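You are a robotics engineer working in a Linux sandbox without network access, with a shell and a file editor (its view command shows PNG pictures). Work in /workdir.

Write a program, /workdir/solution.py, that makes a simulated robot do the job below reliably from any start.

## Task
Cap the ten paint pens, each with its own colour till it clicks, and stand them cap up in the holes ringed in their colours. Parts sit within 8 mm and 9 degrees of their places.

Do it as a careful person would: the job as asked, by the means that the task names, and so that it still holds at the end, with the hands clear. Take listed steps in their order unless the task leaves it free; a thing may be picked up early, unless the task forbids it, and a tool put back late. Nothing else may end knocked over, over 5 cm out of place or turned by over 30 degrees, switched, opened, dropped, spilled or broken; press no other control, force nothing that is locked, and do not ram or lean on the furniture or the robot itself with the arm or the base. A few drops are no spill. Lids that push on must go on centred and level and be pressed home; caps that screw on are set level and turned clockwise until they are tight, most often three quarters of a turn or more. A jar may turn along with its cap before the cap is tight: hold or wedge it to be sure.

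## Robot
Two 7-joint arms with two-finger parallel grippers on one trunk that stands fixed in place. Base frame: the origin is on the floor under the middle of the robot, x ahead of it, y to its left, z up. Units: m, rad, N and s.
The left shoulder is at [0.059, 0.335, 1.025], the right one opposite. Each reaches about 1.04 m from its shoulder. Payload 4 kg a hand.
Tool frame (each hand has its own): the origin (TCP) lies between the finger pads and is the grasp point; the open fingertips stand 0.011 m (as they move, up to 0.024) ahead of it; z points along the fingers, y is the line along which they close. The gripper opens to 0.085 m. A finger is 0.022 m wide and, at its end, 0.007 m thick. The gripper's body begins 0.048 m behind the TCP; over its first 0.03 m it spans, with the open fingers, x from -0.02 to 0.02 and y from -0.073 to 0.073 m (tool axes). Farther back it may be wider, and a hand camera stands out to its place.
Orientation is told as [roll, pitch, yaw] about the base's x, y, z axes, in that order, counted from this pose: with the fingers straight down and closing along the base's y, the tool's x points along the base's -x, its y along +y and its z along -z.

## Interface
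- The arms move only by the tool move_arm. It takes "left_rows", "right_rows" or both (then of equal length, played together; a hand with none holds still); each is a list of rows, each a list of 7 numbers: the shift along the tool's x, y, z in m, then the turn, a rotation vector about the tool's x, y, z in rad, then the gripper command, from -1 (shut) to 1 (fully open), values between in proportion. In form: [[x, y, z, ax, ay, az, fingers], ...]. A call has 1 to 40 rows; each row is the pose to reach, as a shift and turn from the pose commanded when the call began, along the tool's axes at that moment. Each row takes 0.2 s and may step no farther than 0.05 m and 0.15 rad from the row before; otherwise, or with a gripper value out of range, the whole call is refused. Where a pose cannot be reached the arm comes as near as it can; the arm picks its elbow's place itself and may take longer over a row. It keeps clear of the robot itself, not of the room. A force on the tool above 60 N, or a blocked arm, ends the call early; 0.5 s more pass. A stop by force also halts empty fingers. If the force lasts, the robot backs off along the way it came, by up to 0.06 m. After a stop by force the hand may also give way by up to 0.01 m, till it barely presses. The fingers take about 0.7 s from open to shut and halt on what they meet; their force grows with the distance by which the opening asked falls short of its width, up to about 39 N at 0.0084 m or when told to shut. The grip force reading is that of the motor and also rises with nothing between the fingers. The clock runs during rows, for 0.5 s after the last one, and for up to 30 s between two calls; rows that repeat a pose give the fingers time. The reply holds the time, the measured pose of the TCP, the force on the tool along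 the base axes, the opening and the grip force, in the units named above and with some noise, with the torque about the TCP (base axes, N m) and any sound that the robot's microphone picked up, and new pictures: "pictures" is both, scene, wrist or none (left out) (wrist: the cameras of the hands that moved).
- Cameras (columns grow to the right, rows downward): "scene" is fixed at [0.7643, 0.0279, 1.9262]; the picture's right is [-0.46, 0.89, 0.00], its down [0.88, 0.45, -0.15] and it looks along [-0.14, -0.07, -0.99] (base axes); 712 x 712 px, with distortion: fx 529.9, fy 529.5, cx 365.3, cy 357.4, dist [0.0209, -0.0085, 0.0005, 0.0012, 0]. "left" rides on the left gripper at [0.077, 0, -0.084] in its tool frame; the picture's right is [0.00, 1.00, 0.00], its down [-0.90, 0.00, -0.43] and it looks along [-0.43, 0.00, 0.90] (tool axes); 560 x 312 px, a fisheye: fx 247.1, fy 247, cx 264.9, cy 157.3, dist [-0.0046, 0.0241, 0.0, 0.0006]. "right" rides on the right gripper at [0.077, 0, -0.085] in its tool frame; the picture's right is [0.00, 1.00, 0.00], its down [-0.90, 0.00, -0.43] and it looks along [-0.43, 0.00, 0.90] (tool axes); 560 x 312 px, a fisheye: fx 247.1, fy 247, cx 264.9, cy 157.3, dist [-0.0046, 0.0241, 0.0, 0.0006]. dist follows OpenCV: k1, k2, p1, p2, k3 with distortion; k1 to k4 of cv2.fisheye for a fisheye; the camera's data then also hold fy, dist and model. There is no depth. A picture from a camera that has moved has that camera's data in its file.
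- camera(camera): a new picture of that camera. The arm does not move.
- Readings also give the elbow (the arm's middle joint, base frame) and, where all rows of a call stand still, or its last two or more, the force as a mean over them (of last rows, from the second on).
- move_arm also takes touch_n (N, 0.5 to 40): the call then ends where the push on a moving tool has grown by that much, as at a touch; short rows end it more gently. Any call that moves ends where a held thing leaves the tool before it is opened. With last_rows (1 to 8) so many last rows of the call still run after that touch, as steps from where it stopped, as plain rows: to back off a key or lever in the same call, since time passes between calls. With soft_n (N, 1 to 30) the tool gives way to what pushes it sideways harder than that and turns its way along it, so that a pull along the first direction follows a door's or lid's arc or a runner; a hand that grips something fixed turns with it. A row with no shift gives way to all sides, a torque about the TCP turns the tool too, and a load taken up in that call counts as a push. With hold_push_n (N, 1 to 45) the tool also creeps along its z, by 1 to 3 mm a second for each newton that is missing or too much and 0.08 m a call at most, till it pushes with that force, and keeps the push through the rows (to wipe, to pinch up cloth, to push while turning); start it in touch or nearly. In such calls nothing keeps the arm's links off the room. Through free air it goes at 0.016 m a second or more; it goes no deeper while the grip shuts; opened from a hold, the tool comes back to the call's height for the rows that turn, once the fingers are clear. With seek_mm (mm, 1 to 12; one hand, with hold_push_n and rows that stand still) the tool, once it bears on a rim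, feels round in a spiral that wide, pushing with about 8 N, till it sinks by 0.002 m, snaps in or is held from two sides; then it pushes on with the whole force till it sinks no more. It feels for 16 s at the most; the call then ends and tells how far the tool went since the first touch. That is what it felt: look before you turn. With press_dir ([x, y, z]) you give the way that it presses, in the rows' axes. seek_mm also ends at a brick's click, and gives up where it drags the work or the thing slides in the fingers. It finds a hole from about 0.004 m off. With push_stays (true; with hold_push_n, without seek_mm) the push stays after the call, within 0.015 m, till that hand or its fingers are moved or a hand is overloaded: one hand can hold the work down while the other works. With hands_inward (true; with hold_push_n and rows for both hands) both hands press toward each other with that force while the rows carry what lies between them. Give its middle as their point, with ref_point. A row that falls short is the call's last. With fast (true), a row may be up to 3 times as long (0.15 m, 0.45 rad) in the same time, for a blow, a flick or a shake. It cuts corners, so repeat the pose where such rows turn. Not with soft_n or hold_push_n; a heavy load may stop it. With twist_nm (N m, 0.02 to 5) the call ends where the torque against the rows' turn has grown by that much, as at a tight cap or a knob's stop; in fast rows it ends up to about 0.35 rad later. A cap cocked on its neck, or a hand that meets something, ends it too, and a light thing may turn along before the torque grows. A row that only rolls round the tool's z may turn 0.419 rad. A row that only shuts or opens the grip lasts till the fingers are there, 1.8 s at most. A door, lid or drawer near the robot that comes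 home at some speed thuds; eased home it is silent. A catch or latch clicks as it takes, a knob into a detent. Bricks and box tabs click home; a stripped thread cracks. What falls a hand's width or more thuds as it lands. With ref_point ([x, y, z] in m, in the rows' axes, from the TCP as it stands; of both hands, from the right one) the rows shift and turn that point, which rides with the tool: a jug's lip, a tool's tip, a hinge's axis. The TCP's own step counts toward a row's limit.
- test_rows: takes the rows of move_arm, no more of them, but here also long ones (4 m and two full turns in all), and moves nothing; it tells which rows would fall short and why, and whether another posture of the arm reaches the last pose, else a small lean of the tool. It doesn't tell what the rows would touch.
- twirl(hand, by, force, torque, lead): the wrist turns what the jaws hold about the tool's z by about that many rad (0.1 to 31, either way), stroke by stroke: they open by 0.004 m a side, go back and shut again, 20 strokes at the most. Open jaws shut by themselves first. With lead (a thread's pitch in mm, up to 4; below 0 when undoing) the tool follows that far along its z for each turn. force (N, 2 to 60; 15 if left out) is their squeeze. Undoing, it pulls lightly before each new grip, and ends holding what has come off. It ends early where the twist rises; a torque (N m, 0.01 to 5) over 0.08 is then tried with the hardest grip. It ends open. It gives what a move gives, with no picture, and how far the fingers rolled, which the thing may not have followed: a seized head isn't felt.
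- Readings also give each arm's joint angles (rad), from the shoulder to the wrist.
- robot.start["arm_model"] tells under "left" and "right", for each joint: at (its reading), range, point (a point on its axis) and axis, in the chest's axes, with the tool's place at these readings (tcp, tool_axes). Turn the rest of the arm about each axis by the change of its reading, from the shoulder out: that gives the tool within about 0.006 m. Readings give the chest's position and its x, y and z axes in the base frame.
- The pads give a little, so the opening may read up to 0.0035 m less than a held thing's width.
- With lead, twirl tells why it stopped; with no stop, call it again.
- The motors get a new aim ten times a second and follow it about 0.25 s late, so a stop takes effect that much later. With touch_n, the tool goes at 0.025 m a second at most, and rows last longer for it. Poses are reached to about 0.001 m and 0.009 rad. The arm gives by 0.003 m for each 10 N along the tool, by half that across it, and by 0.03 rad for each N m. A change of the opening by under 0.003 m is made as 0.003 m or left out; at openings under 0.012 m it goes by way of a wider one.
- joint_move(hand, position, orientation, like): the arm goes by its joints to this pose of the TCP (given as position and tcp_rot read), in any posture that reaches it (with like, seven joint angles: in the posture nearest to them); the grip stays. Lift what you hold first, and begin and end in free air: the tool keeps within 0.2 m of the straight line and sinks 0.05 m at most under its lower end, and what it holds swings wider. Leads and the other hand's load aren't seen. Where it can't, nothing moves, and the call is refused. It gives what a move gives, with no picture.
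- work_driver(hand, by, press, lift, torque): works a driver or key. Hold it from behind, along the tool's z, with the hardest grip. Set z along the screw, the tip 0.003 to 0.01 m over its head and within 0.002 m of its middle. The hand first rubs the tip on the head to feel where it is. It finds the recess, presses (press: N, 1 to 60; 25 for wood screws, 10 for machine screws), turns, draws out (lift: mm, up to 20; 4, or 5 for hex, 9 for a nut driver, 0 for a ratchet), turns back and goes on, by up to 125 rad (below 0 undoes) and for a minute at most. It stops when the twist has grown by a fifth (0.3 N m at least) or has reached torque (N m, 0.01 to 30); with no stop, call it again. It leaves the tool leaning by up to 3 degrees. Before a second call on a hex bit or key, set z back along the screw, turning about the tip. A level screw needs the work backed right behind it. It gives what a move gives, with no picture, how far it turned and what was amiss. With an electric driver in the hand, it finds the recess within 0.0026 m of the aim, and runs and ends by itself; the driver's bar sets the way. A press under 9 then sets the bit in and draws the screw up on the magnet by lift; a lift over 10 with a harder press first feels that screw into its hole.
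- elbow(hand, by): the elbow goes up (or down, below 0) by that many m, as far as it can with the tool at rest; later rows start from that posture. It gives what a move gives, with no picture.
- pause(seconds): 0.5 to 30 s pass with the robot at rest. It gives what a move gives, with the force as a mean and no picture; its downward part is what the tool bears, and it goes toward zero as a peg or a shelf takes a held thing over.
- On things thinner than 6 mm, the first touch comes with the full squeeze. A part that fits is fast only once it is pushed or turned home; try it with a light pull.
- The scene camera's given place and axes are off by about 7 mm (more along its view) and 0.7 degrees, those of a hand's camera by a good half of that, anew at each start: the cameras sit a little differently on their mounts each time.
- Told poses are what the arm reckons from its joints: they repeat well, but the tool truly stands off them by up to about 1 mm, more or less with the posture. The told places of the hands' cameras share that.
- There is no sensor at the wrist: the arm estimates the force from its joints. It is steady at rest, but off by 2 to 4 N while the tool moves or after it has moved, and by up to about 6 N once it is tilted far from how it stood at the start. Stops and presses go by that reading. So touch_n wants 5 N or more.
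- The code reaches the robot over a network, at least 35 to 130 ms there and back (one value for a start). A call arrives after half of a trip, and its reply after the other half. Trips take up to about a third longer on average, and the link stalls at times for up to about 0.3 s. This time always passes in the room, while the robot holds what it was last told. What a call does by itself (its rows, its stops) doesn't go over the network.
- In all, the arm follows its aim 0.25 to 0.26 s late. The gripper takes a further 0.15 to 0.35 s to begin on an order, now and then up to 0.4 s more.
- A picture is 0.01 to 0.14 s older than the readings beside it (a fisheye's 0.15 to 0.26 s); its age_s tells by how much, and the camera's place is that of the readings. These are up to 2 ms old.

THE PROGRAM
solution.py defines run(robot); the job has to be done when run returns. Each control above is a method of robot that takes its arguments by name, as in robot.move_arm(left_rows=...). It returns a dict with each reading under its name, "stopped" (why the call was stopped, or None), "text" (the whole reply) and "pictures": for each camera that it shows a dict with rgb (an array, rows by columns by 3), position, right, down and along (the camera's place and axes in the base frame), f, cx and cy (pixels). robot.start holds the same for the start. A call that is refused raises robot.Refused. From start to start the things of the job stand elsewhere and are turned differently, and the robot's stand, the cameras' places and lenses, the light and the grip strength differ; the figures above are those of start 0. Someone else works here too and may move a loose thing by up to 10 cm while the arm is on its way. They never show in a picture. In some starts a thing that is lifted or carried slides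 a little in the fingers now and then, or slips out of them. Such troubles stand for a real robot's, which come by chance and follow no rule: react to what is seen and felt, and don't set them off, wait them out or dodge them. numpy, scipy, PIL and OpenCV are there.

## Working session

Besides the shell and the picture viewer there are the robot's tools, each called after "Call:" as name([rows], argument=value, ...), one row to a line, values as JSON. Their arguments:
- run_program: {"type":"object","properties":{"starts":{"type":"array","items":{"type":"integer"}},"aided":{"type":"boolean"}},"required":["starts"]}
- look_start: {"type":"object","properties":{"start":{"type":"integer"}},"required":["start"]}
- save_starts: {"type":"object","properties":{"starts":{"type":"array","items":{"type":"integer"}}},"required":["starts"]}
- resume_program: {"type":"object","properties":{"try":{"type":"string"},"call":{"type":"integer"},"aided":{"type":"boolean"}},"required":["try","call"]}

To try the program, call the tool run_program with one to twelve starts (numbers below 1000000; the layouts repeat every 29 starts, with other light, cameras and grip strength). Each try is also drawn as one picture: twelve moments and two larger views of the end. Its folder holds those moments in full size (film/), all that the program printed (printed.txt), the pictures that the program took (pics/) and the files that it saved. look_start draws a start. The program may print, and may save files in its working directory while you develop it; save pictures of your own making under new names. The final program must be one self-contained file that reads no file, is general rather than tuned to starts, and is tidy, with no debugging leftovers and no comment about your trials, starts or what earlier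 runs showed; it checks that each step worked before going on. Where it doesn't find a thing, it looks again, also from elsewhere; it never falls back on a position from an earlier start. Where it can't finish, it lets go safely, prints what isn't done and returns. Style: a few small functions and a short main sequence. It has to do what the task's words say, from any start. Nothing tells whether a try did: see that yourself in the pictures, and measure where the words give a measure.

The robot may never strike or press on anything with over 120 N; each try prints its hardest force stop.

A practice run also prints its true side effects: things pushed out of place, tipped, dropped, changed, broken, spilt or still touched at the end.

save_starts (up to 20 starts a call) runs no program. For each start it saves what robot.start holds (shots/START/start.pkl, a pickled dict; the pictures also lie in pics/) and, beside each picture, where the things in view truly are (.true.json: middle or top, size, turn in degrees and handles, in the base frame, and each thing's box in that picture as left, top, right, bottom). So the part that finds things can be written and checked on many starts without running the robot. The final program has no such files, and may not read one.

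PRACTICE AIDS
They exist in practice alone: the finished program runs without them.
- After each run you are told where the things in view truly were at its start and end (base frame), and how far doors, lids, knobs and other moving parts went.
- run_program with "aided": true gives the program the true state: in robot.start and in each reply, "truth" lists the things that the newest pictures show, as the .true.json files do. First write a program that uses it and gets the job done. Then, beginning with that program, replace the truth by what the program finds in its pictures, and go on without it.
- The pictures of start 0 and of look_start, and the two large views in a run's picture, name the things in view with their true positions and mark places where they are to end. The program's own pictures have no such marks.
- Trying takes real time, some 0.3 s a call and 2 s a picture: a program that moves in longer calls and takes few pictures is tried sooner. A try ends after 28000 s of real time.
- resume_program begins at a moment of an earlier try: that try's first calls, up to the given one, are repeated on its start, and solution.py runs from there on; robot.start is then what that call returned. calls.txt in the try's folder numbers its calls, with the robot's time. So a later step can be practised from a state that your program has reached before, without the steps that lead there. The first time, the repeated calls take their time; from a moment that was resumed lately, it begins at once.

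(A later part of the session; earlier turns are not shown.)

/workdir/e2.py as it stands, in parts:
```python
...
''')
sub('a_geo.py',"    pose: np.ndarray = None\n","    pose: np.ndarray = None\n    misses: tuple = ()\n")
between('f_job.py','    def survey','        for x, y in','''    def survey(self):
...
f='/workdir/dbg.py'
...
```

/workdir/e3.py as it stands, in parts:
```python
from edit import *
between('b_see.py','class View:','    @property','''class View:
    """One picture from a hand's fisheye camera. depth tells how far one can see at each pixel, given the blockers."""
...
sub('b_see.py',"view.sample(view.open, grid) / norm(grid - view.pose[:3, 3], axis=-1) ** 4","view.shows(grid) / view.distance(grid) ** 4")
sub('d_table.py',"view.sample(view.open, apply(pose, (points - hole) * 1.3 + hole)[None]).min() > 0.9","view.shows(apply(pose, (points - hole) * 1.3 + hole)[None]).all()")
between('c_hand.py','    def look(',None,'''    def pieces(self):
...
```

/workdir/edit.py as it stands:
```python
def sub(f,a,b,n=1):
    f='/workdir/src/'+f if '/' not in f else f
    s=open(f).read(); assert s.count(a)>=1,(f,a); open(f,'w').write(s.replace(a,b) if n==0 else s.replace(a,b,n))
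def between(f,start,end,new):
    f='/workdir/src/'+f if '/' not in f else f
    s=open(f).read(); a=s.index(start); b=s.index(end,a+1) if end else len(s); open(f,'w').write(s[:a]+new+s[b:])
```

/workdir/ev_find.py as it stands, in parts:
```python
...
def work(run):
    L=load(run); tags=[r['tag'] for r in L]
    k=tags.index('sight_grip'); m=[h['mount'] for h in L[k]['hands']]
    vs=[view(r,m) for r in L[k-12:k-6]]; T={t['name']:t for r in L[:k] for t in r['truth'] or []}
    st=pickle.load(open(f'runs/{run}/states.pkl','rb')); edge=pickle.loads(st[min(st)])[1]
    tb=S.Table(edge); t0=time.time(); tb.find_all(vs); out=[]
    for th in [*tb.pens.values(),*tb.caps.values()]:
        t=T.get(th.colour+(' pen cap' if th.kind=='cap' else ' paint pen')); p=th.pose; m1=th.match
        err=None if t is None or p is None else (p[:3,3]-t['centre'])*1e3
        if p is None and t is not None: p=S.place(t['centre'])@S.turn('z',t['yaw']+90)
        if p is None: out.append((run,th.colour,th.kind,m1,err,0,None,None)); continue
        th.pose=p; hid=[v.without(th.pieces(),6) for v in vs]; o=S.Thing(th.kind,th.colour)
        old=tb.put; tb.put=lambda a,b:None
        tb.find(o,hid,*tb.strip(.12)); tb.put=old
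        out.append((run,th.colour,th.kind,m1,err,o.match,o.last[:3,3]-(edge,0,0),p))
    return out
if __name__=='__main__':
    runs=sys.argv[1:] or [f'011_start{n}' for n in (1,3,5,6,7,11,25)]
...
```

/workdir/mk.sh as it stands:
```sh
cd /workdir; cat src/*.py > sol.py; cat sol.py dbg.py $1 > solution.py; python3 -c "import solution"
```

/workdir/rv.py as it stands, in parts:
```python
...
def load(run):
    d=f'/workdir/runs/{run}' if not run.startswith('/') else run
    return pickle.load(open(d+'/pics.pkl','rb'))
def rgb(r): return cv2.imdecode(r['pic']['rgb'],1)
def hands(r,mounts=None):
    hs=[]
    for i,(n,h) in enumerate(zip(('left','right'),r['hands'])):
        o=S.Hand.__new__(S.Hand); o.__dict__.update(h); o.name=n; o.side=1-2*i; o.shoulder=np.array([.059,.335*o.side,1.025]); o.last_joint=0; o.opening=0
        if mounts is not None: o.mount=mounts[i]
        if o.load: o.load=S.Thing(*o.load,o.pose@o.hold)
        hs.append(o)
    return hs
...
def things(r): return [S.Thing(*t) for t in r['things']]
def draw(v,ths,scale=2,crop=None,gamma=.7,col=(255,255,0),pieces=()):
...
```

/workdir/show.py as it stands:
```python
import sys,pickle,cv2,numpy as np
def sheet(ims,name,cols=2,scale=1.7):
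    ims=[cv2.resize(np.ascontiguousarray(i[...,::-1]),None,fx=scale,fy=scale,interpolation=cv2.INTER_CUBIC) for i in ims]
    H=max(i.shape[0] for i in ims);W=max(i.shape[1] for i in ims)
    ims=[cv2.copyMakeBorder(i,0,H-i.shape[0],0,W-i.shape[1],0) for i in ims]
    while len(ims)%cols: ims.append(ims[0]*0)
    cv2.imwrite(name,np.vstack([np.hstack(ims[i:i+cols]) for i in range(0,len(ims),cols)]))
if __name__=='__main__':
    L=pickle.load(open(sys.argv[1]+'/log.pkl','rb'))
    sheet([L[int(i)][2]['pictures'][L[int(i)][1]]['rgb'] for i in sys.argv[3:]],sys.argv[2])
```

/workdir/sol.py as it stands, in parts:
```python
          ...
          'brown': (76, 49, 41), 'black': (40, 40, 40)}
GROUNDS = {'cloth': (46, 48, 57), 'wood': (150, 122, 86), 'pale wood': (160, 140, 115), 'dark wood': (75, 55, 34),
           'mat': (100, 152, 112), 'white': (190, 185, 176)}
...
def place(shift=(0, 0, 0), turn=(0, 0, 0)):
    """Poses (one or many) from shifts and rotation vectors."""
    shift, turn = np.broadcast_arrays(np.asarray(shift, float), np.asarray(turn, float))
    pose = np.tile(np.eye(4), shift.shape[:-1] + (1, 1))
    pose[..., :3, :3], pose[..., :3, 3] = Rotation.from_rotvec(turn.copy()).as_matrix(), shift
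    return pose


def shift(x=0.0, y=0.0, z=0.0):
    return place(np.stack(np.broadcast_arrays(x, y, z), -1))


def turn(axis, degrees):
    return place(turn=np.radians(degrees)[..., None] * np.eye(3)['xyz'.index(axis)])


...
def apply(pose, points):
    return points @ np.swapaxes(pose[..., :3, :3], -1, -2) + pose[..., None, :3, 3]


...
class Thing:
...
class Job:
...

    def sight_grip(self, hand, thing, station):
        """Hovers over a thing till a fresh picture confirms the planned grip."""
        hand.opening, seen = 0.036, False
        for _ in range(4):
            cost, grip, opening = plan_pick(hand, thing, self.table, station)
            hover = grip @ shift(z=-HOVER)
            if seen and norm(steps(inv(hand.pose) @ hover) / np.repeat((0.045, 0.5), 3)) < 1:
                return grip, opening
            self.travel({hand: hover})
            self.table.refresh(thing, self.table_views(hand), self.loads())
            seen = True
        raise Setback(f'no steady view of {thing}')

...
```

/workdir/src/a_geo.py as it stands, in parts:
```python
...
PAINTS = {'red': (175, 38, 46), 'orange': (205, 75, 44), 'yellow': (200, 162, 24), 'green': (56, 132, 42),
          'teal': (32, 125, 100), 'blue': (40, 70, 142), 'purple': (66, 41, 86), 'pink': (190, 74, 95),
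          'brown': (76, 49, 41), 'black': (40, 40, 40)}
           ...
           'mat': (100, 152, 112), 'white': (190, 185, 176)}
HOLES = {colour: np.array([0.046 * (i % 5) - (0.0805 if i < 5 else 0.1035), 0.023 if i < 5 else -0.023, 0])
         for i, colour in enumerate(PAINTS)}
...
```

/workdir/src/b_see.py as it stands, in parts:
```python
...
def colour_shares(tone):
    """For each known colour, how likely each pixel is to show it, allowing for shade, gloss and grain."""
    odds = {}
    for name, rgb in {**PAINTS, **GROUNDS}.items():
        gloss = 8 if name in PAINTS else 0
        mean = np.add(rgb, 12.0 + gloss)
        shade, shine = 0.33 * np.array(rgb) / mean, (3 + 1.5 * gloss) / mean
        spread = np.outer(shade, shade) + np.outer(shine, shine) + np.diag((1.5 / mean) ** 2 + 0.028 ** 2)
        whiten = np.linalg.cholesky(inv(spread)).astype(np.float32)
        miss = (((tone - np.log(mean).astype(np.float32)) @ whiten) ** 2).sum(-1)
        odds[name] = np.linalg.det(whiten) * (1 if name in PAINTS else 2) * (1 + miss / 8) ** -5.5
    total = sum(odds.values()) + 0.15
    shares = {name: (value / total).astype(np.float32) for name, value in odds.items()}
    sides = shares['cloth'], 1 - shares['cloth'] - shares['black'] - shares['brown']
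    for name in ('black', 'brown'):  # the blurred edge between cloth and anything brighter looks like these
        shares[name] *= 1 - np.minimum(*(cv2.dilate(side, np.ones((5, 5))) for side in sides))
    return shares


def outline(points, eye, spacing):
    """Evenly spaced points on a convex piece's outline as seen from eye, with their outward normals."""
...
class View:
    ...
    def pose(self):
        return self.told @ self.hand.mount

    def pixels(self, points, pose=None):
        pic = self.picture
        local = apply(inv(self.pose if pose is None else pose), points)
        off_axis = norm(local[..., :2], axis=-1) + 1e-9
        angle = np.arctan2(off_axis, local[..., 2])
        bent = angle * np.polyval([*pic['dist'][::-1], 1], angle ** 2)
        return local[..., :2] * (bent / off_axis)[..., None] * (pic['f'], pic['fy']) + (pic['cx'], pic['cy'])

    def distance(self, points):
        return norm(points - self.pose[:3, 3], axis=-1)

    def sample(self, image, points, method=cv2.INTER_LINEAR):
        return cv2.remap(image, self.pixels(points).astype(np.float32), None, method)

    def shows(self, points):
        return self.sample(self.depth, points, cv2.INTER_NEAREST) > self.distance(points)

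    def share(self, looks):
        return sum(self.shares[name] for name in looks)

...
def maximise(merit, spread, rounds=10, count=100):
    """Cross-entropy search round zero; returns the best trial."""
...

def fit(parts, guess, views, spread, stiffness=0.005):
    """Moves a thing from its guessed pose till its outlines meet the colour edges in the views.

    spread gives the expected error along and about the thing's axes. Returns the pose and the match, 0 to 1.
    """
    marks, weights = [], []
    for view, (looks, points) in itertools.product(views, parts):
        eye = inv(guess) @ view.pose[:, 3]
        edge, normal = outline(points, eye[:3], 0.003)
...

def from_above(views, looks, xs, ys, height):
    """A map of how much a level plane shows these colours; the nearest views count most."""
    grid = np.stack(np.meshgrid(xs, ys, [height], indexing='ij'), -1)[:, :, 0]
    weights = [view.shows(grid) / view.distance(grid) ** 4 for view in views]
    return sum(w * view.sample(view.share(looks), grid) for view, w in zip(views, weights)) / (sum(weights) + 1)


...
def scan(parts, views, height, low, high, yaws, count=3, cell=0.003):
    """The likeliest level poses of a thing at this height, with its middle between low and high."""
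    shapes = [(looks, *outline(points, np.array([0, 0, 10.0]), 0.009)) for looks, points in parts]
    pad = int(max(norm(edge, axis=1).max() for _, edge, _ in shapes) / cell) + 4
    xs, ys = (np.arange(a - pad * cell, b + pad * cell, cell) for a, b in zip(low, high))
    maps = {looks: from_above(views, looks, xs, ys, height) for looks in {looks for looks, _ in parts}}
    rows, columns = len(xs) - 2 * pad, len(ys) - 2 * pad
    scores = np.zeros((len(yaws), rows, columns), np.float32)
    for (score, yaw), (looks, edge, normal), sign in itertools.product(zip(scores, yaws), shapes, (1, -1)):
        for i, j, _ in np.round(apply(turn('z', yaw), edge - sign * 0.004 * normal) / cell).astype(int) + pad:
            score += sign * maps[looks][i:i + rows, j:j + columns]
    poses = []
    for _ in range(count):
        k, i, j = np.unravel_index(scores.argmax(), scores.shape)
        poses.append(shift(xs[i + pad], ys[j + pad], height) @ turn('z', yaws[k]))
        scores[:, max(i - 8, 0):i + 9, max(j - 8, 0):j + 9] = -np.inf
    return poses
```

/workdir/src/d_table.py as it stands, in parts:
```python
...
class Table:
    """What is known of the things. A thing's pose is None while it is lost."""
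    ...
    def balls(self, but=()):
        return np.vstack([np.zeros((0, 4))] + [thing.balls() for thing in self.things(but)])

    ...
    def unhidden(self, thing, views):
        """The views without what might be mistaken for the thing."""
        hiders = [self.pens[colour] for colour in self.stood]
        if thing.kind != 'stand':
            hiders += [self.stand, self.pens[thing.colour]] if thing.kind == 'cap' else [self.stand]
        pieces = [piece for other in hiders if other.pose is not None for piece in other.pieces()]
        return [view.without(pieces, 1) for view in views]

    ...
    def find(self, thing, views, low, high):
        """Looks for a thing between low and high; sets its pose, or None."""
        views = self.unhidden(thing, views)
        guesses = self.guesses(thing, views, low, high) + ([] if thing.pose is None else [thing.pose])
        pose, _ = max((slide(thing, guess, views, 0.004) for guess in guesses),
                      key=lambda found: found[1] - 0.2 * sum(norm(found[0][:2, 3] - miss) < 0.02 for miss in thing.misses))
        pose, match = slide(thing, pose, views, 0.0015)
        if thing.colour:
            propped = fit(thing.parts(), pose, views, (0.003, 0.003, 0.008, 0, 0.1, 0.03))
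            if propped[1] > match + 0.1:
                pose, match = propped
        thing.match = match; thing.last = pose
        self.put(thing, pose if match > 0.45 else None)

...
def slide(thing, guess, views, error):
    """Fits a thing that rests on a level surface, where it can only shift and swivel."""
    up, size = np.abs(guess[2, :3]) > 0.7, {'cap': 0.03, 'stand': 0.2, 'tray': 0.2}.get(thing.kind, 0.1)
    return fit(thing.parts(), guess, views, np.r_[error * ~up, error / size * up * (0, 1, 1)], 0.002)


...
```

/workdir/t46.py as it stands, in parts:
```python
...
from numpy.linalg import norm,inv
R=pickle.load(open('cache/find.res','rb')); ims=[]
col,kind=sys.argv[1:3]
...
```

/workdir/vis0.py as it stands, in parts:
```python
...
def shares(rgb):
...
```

```bash
cd /workdir && python3 - <<'E'
import cv2,numpy as np
print(cv2.__version__, cv2.remap(np.random.rand(20,20,5).astype('f'),np.random.rand(3,3,2).astype('f')*10,None,cv2.INTER_LINEAR).shape)
from edit import *
between('b_see.py','def fit(parts','def from_above','''def grounds_round(looks):
    """The colours that surround a thing of these colours where it lies on the table."""
    return [name for name in GROUNDS if name not in (*looks, 'white')]


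def fit(parts, guess, views, spread, stiffness=0.005, lying=False):
    """Moves a thing from its guessed pose till its outlines meet the colour edges in the views.

    spread gives the expected error along and about the thing's axes. Returns the pose and the match, 0 to 1.
    """
    marks, weights, enough = [], [], 0
    for view in views:
        eye, first, count = (inv(guess) @ view.pose[:, 3])[:3], len(weights), 0
        for looks, points in parts:
            edge, normal = outline(points, eye, 0.003)
            pixel = normal * norm(edge - eye, axis=1, keepdims=True) / view.picture['f']
            probes = edge + np.array([-3.0, -1.0, 1.0, 3.0])[:, None, None] * pixel
            seen, count = view.shows(apply(guess, probes)).all(0), count + len(edge)
            if seen.any():
                own = np.where(view.depth > 0, view.share(looks), np.nan)
                layers = np.dstack([own, 1 - view.share(grounds_round(looks)) + 0 * own if lying else own, np.sqrt(view.rgb)])
                marks.append((view, layers, probes[:, seen].reshape(-1, 3)))
                weights += [max(norm(eye), 0.2) ** -4] * seen.sum()
        enough = max(enough, 0.5 * count * max(weights[first:], default=0))
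    if len(weights) < 10:
        return guess, 0.0
    weights = np.divide(weights, max(sum(weights), enough))

    def match(moves):
        poses = guess @ place(moves[:, :3], moves[:, 3:])
        deep, inner, outer, far = np.concatenate([view.sample(layers, apply(poses, probes)).reshape(len(poses), 4, -1, 5)
                                                  for view, layers, probes in marks], 2).swapaxes(0, 1)
        wide, fine = np.nan_to_num(deep - far)[..., 0], np.nan_to_num(inner - outer)[..., 0]
        sharp = np.tanh(norm((inner - outer)[..., 2:], axis=-1) / 5)
        return np.nan_to_num(deep[..., 0] - far[..., 1]) @ weights, (0.6 * wide + 0.4 * fine + sharp * wide.clip(0)) @ weights

    spread = np.asarray(spread, float) + 1e-9
    move = maximise(lambda m: match(m)[1] - stiffness * ((m / spread) ** 2).sum(1), spread)
    return guess @ place(move[:3], move[3:]), match(move[None])[0][0]


''')
between('b_see.py',"    maps = {looks: from_above","    poses = []","""    maps = {looks: [from_above(views, names, xs, ys, height) for names in (looks, grounds_round(looks))] for looks, _ in parts}
    rows, columns = len(xs) - 2 * pad, len(ys) - 2 * pad
    scores = np.zeros((len(yaws), rows, columns), np.float32)
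    for (score, yaw), (looks, edge, normal) in itertools.product(zip(scores, yaws), shapes):
        for shown, offset in zip(maps[looks], (-0.004, 0.005)):
            for i, j, _ in np.round(apply(turn('z', yaw), edge + offset * normal) / cell).astype(int) + pad:
                score += shown[i:i + rows, j:j + columns]
""")
sub('d_table.py',"error / size * up * (0, 1, 1)], 0.002)","error / size * up * (0, 1, 1)], 0.002, lying=True)")
sub('d_table.py',"(0.003, 0.003, 0.008, 0, 0.1, 0.03))","(0.003, 0.003, 0.008, 0, 0.1, 0.03), lying=True)")
E
bash mk.sh; time python3 ev_find.py
```

```text
4.12.0 (3, 3, 5)
pen red     true 67 69 72 66 68 68 71  false 33 38 13 21 19 22 18  err 1.4
pen orange  true 65 63 70 62 61 63 69  false 21 20 17 38 19 19 18  err 2.1
pen yellow  true 75 78 87 77 80 83 75  false 21 37 20 29 40 19 28  err 1.7
pen green   true 63 77 77 62 67 66 74  false 30 27 25 36 35 23 29  err 1.2
pen teal    true 77 70 75 75 70 67 78  false 27 30 25 35 35 30 35  err 2.2
pen blue    true 68 69 73 66 63 63 78  false 35 37 38 22 39 18 41  err 2.6
pen purple  true 74 72 75 71 73 74 75  false 36 35 37 33 27 30 18  err 1.4
pen pink    true 71 63 72 69 60 61 71  false 25 31 20 29 19 18 18  err 2.0
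pen brown   true 68 62 63 64 65 66 64  false 28 10 18 28 31 26 33  err 2.1
pen black   true 64 67 67 62 62 59 65  false 42 32 27 32 38 38 40  err 2.3
cap red     true 97 89 89 88 30 85 81  false  0  2 -2  0  4  0  0  err 2.3
cap orange  true 75 72 83 98 71 94 40  false  0  0  0  0  0  0  0  err 1.6
cap yellow  true 55 98 99 96 95 38 78  false  0  0 -1  1  1  0  0  err 1.1
cap green   true 84 92 82 94 88 84 95  false  0  0 -2  0  0  0  0  err 1.5
cap teal    true 95 95 94 93 93 83 97  false  2  4  6  3  1  2  2  err 1.7
cap blue    true 95 98 95 92 95 94 98  false  0  0  0  0  0  0  0  err 0.0
cap purple  true 85 91 92 91 83 84 86  false  0  0 -2  0  0  0  0  err 0.0
cap pink    true 89 91 74 86 74 84 98  false  0  0 -2  0  0  0  0  err 0.0
cap brown   true 78 66 46 74 84 76 83  false  1  3  0  2  4  3  4  err 0.0
cap black   true 35 71 69 72 55 65 79  false  0 37 29 16 67 33 35  err 0.0
real	6m21.158s
user	10m28.886s
sys	0m8.610s
```

```bash
cd /workdir && cat > t47.py <<'E'
from rv import *
from numpy.linalg import norm,inv
R=pickle.load(open('cache/find.res','rb')); ims=[]
for x in R:
    if x[2]=='cap' and x[3]<float(sys.argv[1]):
        run,col,kind=x[:3]; L=load(run); tags=[r['tag'] for r in L]; k=tags.index('sight_grip'); m=[h['mount'] for h in L[k]['hands']]
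        p=x[7]
        if p is None: p=S.place((.69-.04,.30,.786))
        print(run,col,'%.2f'%x[3],p[:3,3]*1e3,p[2,0].round(2))
        vs=[view(r,m) for r in L[k-12:k-6]]; vs=[v for v in vs if v.shows(p[None,None,:3,3])[0,0]]; vs.sort(key=lambda v:v.distance(p[:3,3]))
        for v in vs[:2]:
            w=70
            a=draw(v,[S.Thing(kind,col,p)],3,(p[:3,3],70,w)); c=v.pixels(p[None,:3,3])[0]
            cl=np.dstack([v.shares[col],v.share(S.grounds_round([col])),v.depth<.1])
            b=cv2.resize(cv2.getRectSubPix((255*cl).clip(0,255).astype(np.uint8),(70,w),tuple(map(float,c))),None,fx=3,fy=3,interpolation=0)
            ims+=[a,b]
sheet(ims,'v/a.png',8,1)
E
python3 t47.py .6
```

```text
011_start1 yellow 0.56 [473.5 255.8 768.5] -0.0
011_start1 black 0.36 [650. 300. 786.] 0.0
011_start5 brown 0.46 [ 706.1 -431.9  768.5] -0.0
011_start7 red 0.31 [ 512. -304.  768.] 0.0
011_start7 black 0.56 [689.1 311.7 783.5] 0.99
011_start11 yellow 0.38 [743. 447. 768.] 0.0
011_start25 orange 0.40 [ 813. -534.  768.] 0.0
```

View /workdir/v/a.png

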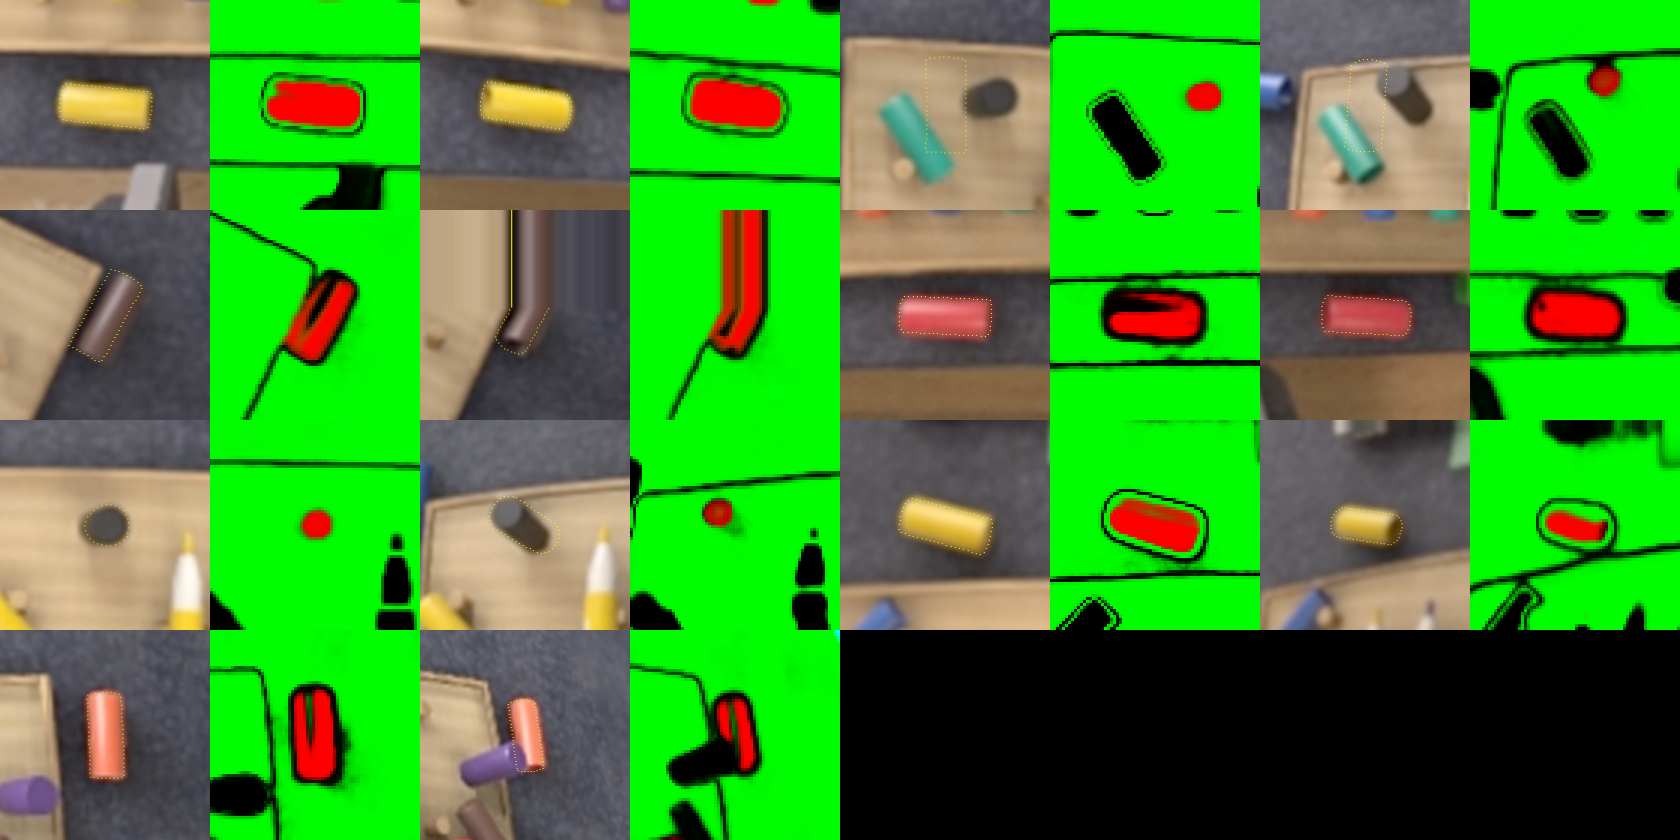

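```bash
cd /workdir && cat > t48.py <<'E'
from rv import *
from numpy.linalg import norm,inv
for run,p in (('011_start7',(.6891,.3117,.7835)),):
    L=load(run); tags=[r['tag'] for r in L]; k=tags.index('sight_grip'); m=[h['mount'] for h in L[k]['hands']]
    for r in L[k-12:k]:
        v=view(r,m); pts=np.array([np.add(p,(0,0,z)) for z in (-.012,-.005,0,.005,.018)])[None]
        if v.shows(pts).all(): print(v.distance(np.array(p)).round(2),v.sample(v.rgb,pts)[0].round(0).tolist(), v.sample(v.shares['black'],pts)[0])
for run in ('011_start1','011_start7','011_start25','011_start11'):
    L=load(run); v=view(L[2]); w=v.shares['dark wood']>.6; w[170:]=0; x=v.rgb[w]; print(run,len(x),np.percentile(x,[5,25,50,75,95],axis=0).round(0).tolist())
E
python3 t48.py
```

```text
0.37 [[40.0, 32.0, 24.0], [40.0, 34.0, 26.0], [39.0, 33.0, 26.0], [37.0, 32.0, 27.0], [72.0, 74.0, 78.0]] [0.  0.  0.  0.2 0.7]
0.6 [[32.0, 25.0, 17.0], [30.0, 24.0, 18.0], [29.0, 24.0, 19.0], [28.0, 25.0, 21.0], [41.0, 40.0, 40.0]] [0.  0.  0.  0.1 0.1]
0.32 [[47.0, 46.0, 47.0], [47.0, 46.0, 47.0], [47.0, 46.0, 47.0], [47.0, 46.0, 47.0], [47.0, 46.0, 47.0]] [1.  1.  1.  1.  0.9]
0.54 [[26.0, 21.0, 12.0], [32.0, 26.0, 19.0], [33.0, 28.0, 23.0], [33.0, 30.0, 26.0], [40.0, 39.0, 39.0]] [0.  0.  0.1 0.3 0.9]
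011_start1 1864 [[35.0, 24.0, 11.0], [55.0, 41.0, 24.0], [79.0, 60.0, 38.0], [99.0, 75.0, 46.0], [179.0, 128.0, 79.0]]
011_start7 1188 [[31.0, 21.0, 8.0], [53.0, 37.0, 20.0], [79.0, 59.0, 37.0], [110.0, 84.0, 51.0], [189.0, 131.0, 80.0]]
011_start25 1825 [[39.0, 27.0, 15.0], [74.0, 57.0, 34.0], [106.0, 81.0, 52.0], [124.0, 94.0, 60.0], [154.0, 114.0, 71.0]]
011_start11 1876 [[25.0, 14.0, 5.0], [47.0, 34.0, 18.0], [61.0, 45.0, 27.0], [83.0, 60.0, 38.0], [174.0, 115.0, 77.0]]
```

```bash
cd /workdir && python3 - <<'E'
from edit import *
sub('a_geo.py',"HOLES = {","BLACK_BY_WOOD = (32, 26, 19)\nHOLES = {")
sub('b_see.py',"""    odds = {}
    for name, rgb in {**PAINTS, **GROUNDS}.items():""","""    odds = dict.fromkeys([*PAINTS, *GROUNDS], 0)
    for name, rgb in [*PAINTS.items(), *GROUNDS.items(), ('black', BLACK_BY_WOOD)]:""")
sub('b_see.py',"odds[name] = np.linalg.det","odds[name] += np.linalg.det")
sub('b_see.py',"np.array([-3.0, -1.0, 1.0, 3.0])","np.array([-3.0, -1.0, 1.0, 3.0, 6.0])")
sub('b_see.py',"view.shows(apply(guess, probes)).all(0)","view.shows(apply(guess, probes[:4])).all(0)")
sub('b_see.py',"""                own = np.where(view.depth > 0, view.share(looks), np.nan)
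                layers = np.dstack([own, 1 - view.share(grounds_round(looks)) + 0 * own if lying else own, np.sqrt(view.rgb)])
""","""                clutter = lying * (1 - view.share(grounds_round(looks))) * (view.depth > 1)
                layers = np.dstack([np.where(view.depth > 0, view.share(looks), np.nan), clutter, np.sqrt(view.rgb)])
""")
between('b_see.py',"        deep, inner, outer, far = np.conc","    spread = np.asarray","""        found = [view.sample(layers, apply(poses, probes)).reshape(len(poses), 5, -1, 5) for view, layers, probes in marks]
        deep, inner, outer, far, beyond = np.concatenate(found, 2).swapaxes(0, 1)
        wide, fine = np.nan_to_num(deep - far)[..., 0], np.nan_to_num(inner - outer)[..., 0]
        sharp = np.tanh(norm((inner - outer)[..., 2:], axis=-1) / 5)
        return (wide * (1 - beyond[..., 1])) @ weights, (0.6 * wide + 0.4 * fine + sharp * wide.clip(0)) @ weights

""")
sub('b_see.py',"(-0.004, 0.005)","(-0.004, 0.007)")
sub('b_see.py',"/ cell) + 4","/ cell) + 5")
E
bash mk.sh; time python3 ev_find.py
```

```text
pen red     true 63 67 71 64 66 66 65  false 38 43 29 24 21 24 33  err 1.5
pen orange  true 62 59 62 66 58 46 70  false 37 36 28 38 37 23 21  err 2.1
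pen yellow  true 75 79 87 78 80 76 75  false 34 36 21 35 40 31 36  err 1.7
pen green   true 64 70 75 67 70 67 71  false 34 33 36 41 44 32 36  err 1.2
pen teal    true 72 66 60 75 68 53 74  false 35 36 30 37 39 31 38  err 2.2
pen blue    true 68 60 61 68 64 54 77  false 37 38 39 34 40 32 41  err 2.6
pen purple  true 73 72 77 72 74 75 73  false 34 37 34 35 33 31 27  err 1.5
pen pink    true 57 63 69 65 51 60 71  false 37 37 33 36 22 33 34  err 2.0
pen brown   true 65 53 55 65 62 58 59  false 30 17 25 28 28 28 28  err 2.1
pen black   true 56 66 67 61 62 65 56  false 45 39 30 37 45 44 47  err 1.4
cap red     true 99 94 89 90 54 75 75  false 16 19  0  0 11 18  7  err 2.3
cap orange  true 91 90 80 96 98 94 74  false  2 16  3 18  3  9  0  err 1.5
cap yellow  true 91 96 96 95 93 80 94  false  2  3  0 13  2  6 15  err 1.1
cap green   true 84 87 92 96 92 94 94  false  0  0  0  0  0  0  0  err 1.5
cap teal    true 95 88 91 93 93 75 95  false  3  6  5  5  3  4  3  err 1.6
cap blue    true 90 97 96 87 94 90 98  false  0  0  0  1  0  0  0  err 0.0
cap purple  true 73 89 81 92 83 84 86  false  0  0  0  0  0  0  0  err 0.0
cap pink    true 91 90 86 93 72 83 94  false 14 24  8  7  0  0  0  err 0.0
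cap brown   true 76 62 59 76 68 72 67  false 15 12 23 30 20 16 18  err 0.0
cap black   true 71 79 78 83 67 75 85  false 38 45 40 31 31 38 46  err 0.0
real	6m43.183s
user	11m20.751s
sys	0m10.121s
```

```bash
cd /workdir && python3 - <<'E'
from edit import *
between('b_see.py','def fit(parts','def from_above','''def marks_of(parts, pose, view, lying):
    """For each part in sight: layers to read, probes across its outline, their weight and whether it is all paint."""
    eye = (inv(pose) @ view.pose[:, 3])[:3]
    for looks, points in parts:
        edge, normal = outline(points, eye, 0.003)
        pixel = normal * norm(edge - eye, axis=1, keepdims=True) / view.picture['f']
        probes = edge + np.array([-3.0, -1.0, 1.0, 3.0, 6.0])[:, None, None] * pixel
        seen = view.shows(apply(pose, probes[:4])).all(0)
        if seen.any():
            clutter = lying * (1 - view.share(grounds_round(looks))) * (view.depth > 1)
            layers = np.dstack([np.where(view.depth > 0, view.share(looks), np.nan), clutter, np.sqrt(view.rgb)])
            yield view, layers, probes[:, seen], max(norm(eye), 0.2) ** -4, 'white' not in looks


def fit(parts, guess, views, spread, stiffness=0.005, lying=False):
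    """Moves a thing from its guessed pose till its outlines meet the colour edges in the views.

    spread gives the expected error along and about the thing's axes. Returns the pose and the match, 0 to 1;
    a thing that is lying matches less amid clutter, and any thing less where little of it shows.
    """
    marks = [mark for view in views for mark in marks_of(parts, guess, view, lying)]
    if not marks:
        return guess, 0.0
    weights, painted = np.repeat([mark[3:] for mark in marks], [mark[2].shape[1] for mark in marks], 0).T
    weights = weights / max(weights.sum(), 20 * weights.max())

    def read(moves):
        poses = guess @ place(moves[:, :3], moves[:, 3:])
        found = [view.sample(layers, apply(poses, probes.reshape(-1, 3))).reshape(len(poses), 5, -1, 5) for view, layers, probes, *_ in marks]
        deep, inner, outer, far, beyond = np.concatenate(found, 2).swapaxes(0, 1)
        wide, fine = np.nan_to_num((deep - far)[..., 0]), np.nan_to_num((inner - outer)[..., 0])
        sharp = np.tanh(norm((inner - outer)[..., 2:], axis=-1) / 5)
        return 0.6 * wide + 0.4 * fine + sharp * wide.clip(0), wide * (1 - 0.7 * beyond[..., 1])

    spread = np.asarray(spread, float) + 1e-9
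    move = maximise(lambda m: read(m)[0] @ weights - stiffness * ((m / spread) ** 2).sum(1), spread)
    shown = read(move[None])[1][0] * weights
    whole, paint = shown.sum(), shown @ painted * weights.sum() / (weights @ painted + 1e-9)
    return guess @ place(move[:3], move[3:]), np.sqrt(max(whole, 0) * max(paint, 0))


''')
sub('/workdir/ev_find.py',"    return out\n","    print(run,'stand %.2f trays %.2f %.2f'%(tb.stand.match,*[t.match for t in tb.trays]))\n    return out\n")
E
cat > ev_near.py <<'E'
"""close-up recheck: true match vs wrong colour / flipped"""
from rv import *
from numpy.linalg import inv,norm
import multiprocessing as mp
cv2.setNumThreads(1)
def work(run):
    L=load(run); out=[]
    for i,r in enumerate(L):
        if r['tag']!='sight_grip': continue
        v=view(r); h=v.hand; ths=things(r); loads=[(x.load.kind,x.load.colour) for x in hands(r) if x.load]
        tgt=(h.pose@S.shift(z=S.HOVER+.015))[:3,3]
        th=min((t for t in ths if t.colour and (t.kind,t.colour) not in loads),key=lambda t:norm(t.balls()[:,:3]-tgt,axis=1).min())
        tb=S.Table(.5); tb.stood=r['stood']
        for t in ths:
            if t.kind=='stand': tb.stand=t
            elif t.kind=='cap': tb.caps[t.colour]=t
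            elif t.colour: tb.pens[t.colour]=t
        vs=tb.unhidden(th,[v]); f=lambda t,p:S.slide(t,S.slide(t,p,vs,.004)[0],vs,.0015)
        p,m=f(th,th.pose); T={t['name']:t for t in r['truth']}; t=T.get(th.colour+(' pen cap' if th.kind=='cap' else ' paint pen'))
        like={'red':'pink','pink':'red','orange':'red','brown':'black','black':'brown','purple':'blue','blue':'purple','teal':'green','green':'teal','yellow':'orange'}[th.colour]
        m2=f(S.Thing(th.kind,like),th.pose)[1]
        sm=S.slide(tb.stand,tb.stand.pose,tb.unhidden(tb.stand,[v]),.002)[1]
        out.append((run,i+1,th.kind,th.colour,m,m2,None if t is None else (p[:3,3]-t['centre'])*1e3,sm,norm(tb.stand.balls()[:,:3]-th.pose[:3,3],axis=1).min()))
    return out
if __name__=='__main__':
    runs=sys.argv[1:] or [f'011_start{n}' for n in (1,3,5,6,7,11,25)]
    with mp.Pool(2) as p: R=sum(p.map(work,runs,1),[])
    pickle.dump(R,open('cache/near.res','wb'))
    for kind in('pen','cap','capped pen'):
        for c in S.PAINTS:
            X=[x for x in R if x[3]==c and x[2]==kind]; e=[norm(x[6][:2]) for x in X if x[6] is not None]
            if X: print(kind,'%-7s'%c,'true',' '.join('%2d'%(100*x[4]) for x in X),' wrong %.2f'%max(x[5] for x in X),' err %.1f %.1f'%(np.median(e or [0]),max(e,default=0)))
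    print('stand',sorted(round(float(x[7]),2) for x in R if x[8]<.1))
E
bash mk.sh; time python3 ev_near.py
```

```text
pen red     true 63 70 74 74 64 63  wrong 0.20  err 1.0 1.8
pen orange  true 69 68 68 71 66 64 67  wrong 0.01  err 1.1 2.4
pen yellow  true 85 70 88 75 85 85  wrong 0.00  err 0.7 1.6
pen green   true 61 68 67 64 65 79 70  wrong 0.02  err 1.2 1.5
pen teal    true 63 66 66 67 77 66  wrong 0.02  err 1.8 2.1
pen blue    true 72 65 71 58 57 65 66  wrong 0.04  err 1.1 2.7
pen purple  true 69 74 67 65 73 74 76  wrong 0.02  err 0.9 2.1
pen pink    true 63 64 64 64 65 66  wrong 0.05  err 1.1 2.0
pen brown   true 39 28 52 58 42 55 52  wrong 0.14  err 1.5 6.2
pen black   true 36 36 25 78 63 39 33 31 83 32  wrong 0.04  err 190.7 196.4
cap red     true 98 70 87 92 64 21  wrong 0.29  err 2.0 6.0
cap orange  true 78 94 76 89 98 99 97 85  wrong 0.06  err 1.1 1.7
cap yellow  true 94 89 98 98 94 86 62  wrong 0.00  err 1.0 1.6
cap green   true 97 93 91 79 99 78 83 94  wrong 0.01  err 1.4 1.9
cap teal    true 99 93 94 90 90 98  wrong 0.02  err 1.2 1.5
cap blue    true 98 95 97 96 98 99 96 97 99  wrong 0.01  err 0.0 0.0
cap purple  true 83 82 97 81 97 94 93 91 89  wrong 0.01  err 0.0 0.0
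cap pink    true 96 75 96 99 97 80 94  wrong 0.26  err 0.0 0.0
cap brown   true 42 44 40 66 55 76 44 77 87  wrong 0.39  err 0.0 0.0
cap black   true 84 88 75 74 89 83  wrong 0.01  err 0.0 0.0
capped pen black   true 21 31 21 28 22  wrong 0.09  err 458.2 479.1
stand [0.0, 0.59, 0.62, 0.82, 0.82, 0.83, 0.85, 0.85, 0.89, 0.9, 0.91, 0.92, 0.93, 0.95, 0.98, 0.98]
real	0m38.504s
user	1m10.611s
sys	0m0.731s
```

```bash
cd /workdir && time python3 ev_find.py
```

```text
pen red     true 63 66 70 64 65 67 66  false 39 44 30 23  0 23 35  err 1.5
pen orange  true 64 61 66 64 60 54 68  false 39 37 29 40 38 22 23  err 2.1
pen yellow  true 76 80 88 79 82 79 76  false 35 37 22 36 42 33 37  err 1.7
pen green   true 64 70 75 66 69 66 71  false 36 34 38 42 45 33 38  err 1.2
pen teal    true 74 65 63 73 68 59 73  false 36 37 31 40 39 35 40  err 2.2
pen blue    true 69 63 66 67 65 60 76  false 39 39 40 35 41 33 42  err 2.6
pen purple  true 71 70 74 70 71 75 71  false 37 39 36 37 34 33 28  err 1.5
pen pink    true 61 63 71 64 54 61 70  false 39 39 36 38 15 35 35  err 2.0
pen brown   true 58 48 53 56 53 54 51  false 32 12 24 30 28 29 31  err 2.1
pen black   true 53 63 63 55 57 60 56  false 45 32 31 33 46 43 47  err 1.4
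cap red     true 99 96 89 92 61 82 80  false 16 14  0  0 12 34  7  err 2.3
cap orange  true 93 90 85 97 99 96 76  false  4 14  4 19  3 22  0  err 1.5
cap yellow  true 93 97 97 96 95 83 95  false  3  7  0 14  3 11 17  err 1.1
cap green   true 85 91 93 96 94 95 95  false  0  0  0  0  0  0  0  err 1.5
cap teal    true 95 92 92 95 95 81 96  false  3  6  5  5  3  4  3  err 1.6
cap blue    true 92 98 97 89 96 92 98  false  0  0  0  8  7  0  0  err 0.0
cap purple  true 79 91 85 94 84 85 90  false  0  0  0  0  0  0  0  err 0.0
cap pink    true 91 91 90 96 73 86 96  false 15 24  8  7  0  0  0  err 0.0
cap brown   true 78 63 59 78 68 73 73  false 15 13 24 14 20 17 18  err 0.0
cap black   true 72 81 79 83 68 76 86  false 45 50 46 38 39 44 51  err 0.0
real	6m28.:00s
user	11m0.842s
sys	0m9.320s
```

```bash
cd /workdir && cat > t49.py <<'E'
from rv import *
from numpy.linalg import norm,inv
R=pickle.load(open('cache/near.res','rb')); ims=[]
for x in R:
    if x[4]<float(sys.argv[1]) and x[3]!='black':
        run,i,kind,col=x[:4]; r=load(run)[i-1]; v=view(r); th=next(t for t in things(r) if (t.kind,t.colour)==(kind,col)); p=th.pose
        print(run,i,col,kind,'%.2f'%x[4],x[6],v.sample(v.rgb,S.apply(p,np.array([[[-.01,0,0],[0,0,0],[.01,0,0]]])))[0].round().tolist())
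        w=200
        a=draw(v,[th],1,(p[:3,3],w,w)); c=v.pixels(p[None,:3,3])[0]
        cl=np.dstack([v.shares[col],v.share(S.grounds_round([col]))*.6,v.shares['white']])*(.4+.6*(v.depth>1))[...,None]
        b=cv2.getRectSubPix((255*cl).clip(0,255).astype(np.uint8),(w,w),tuple(map(float,c)))
        ims+=[a,b]
sheet(ims,'v/a.png',6,1.4)
E
python3 t49.py .53
```

```text
011_start1 57 brown pen 0.39 [-1.9  0.7 -0. ] [[65.0, 45.0, 40.0], [62.0, 43.0, 38.0], [60.0, 41.0, 35.0]]
011_start1 60 brown cap 0.42 None [[61.0, 43.0, 38.0], [67.0, 49.0, 44.0], [73.0, 53.0, 48.0]]
011_start3 13 brown pen 0.29 [ 6.2 -0.5 -0. ] [[79.0, 65.0, 62.0], [80.0, 65.0, 63.0], [81.0, 65.0, 63.0]]
011_start3 14 brown cap 0.44 None [[70.0, 46.0, 39.0], [93.0, 72.0, 68.0], [94.0, 74.0, 70.0]]
011_start5 89 brown pen 0.52 [ 0.4  0.7 -0. ] [[69.0, 45.0, 38.0], [67.0, 45.0, 38.0], [61.0, 42.0, 35.0]]
011_start5 90 brown cap 0.40 None [[57.0, 41.0, 35.0], [59.0, 42.0, 37.0], [63.0, 48.0, 43.0]]
011_start7 13 brown pen 0.42 [-0.7  0.5  0. ] [[84.0, 65.0, 58.0], [78.0, 57.0, 50.0], [75.0, 51.0, 45.0]]
011_start11 113 brown cap 0.44 None [[57.0, 41.0, 36.0], [63.0, 47.0, 42.0], [73.0, 57.0, 51.0]]
011_start25 96 red cap 0.22 [-6.  -1.   0.5] [[111.0, 50.0, 51.0], [165.0, 70.0, 73.0], [165.0, 59.0, 63.0]]
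011_start25 106 brown pen 0.53 [-1.3  0.8 -0. ] [[58.0, 45.0, 38.0], [57.0, 44.0, 38.0], [53.0, 40.0, 35.0]]
```

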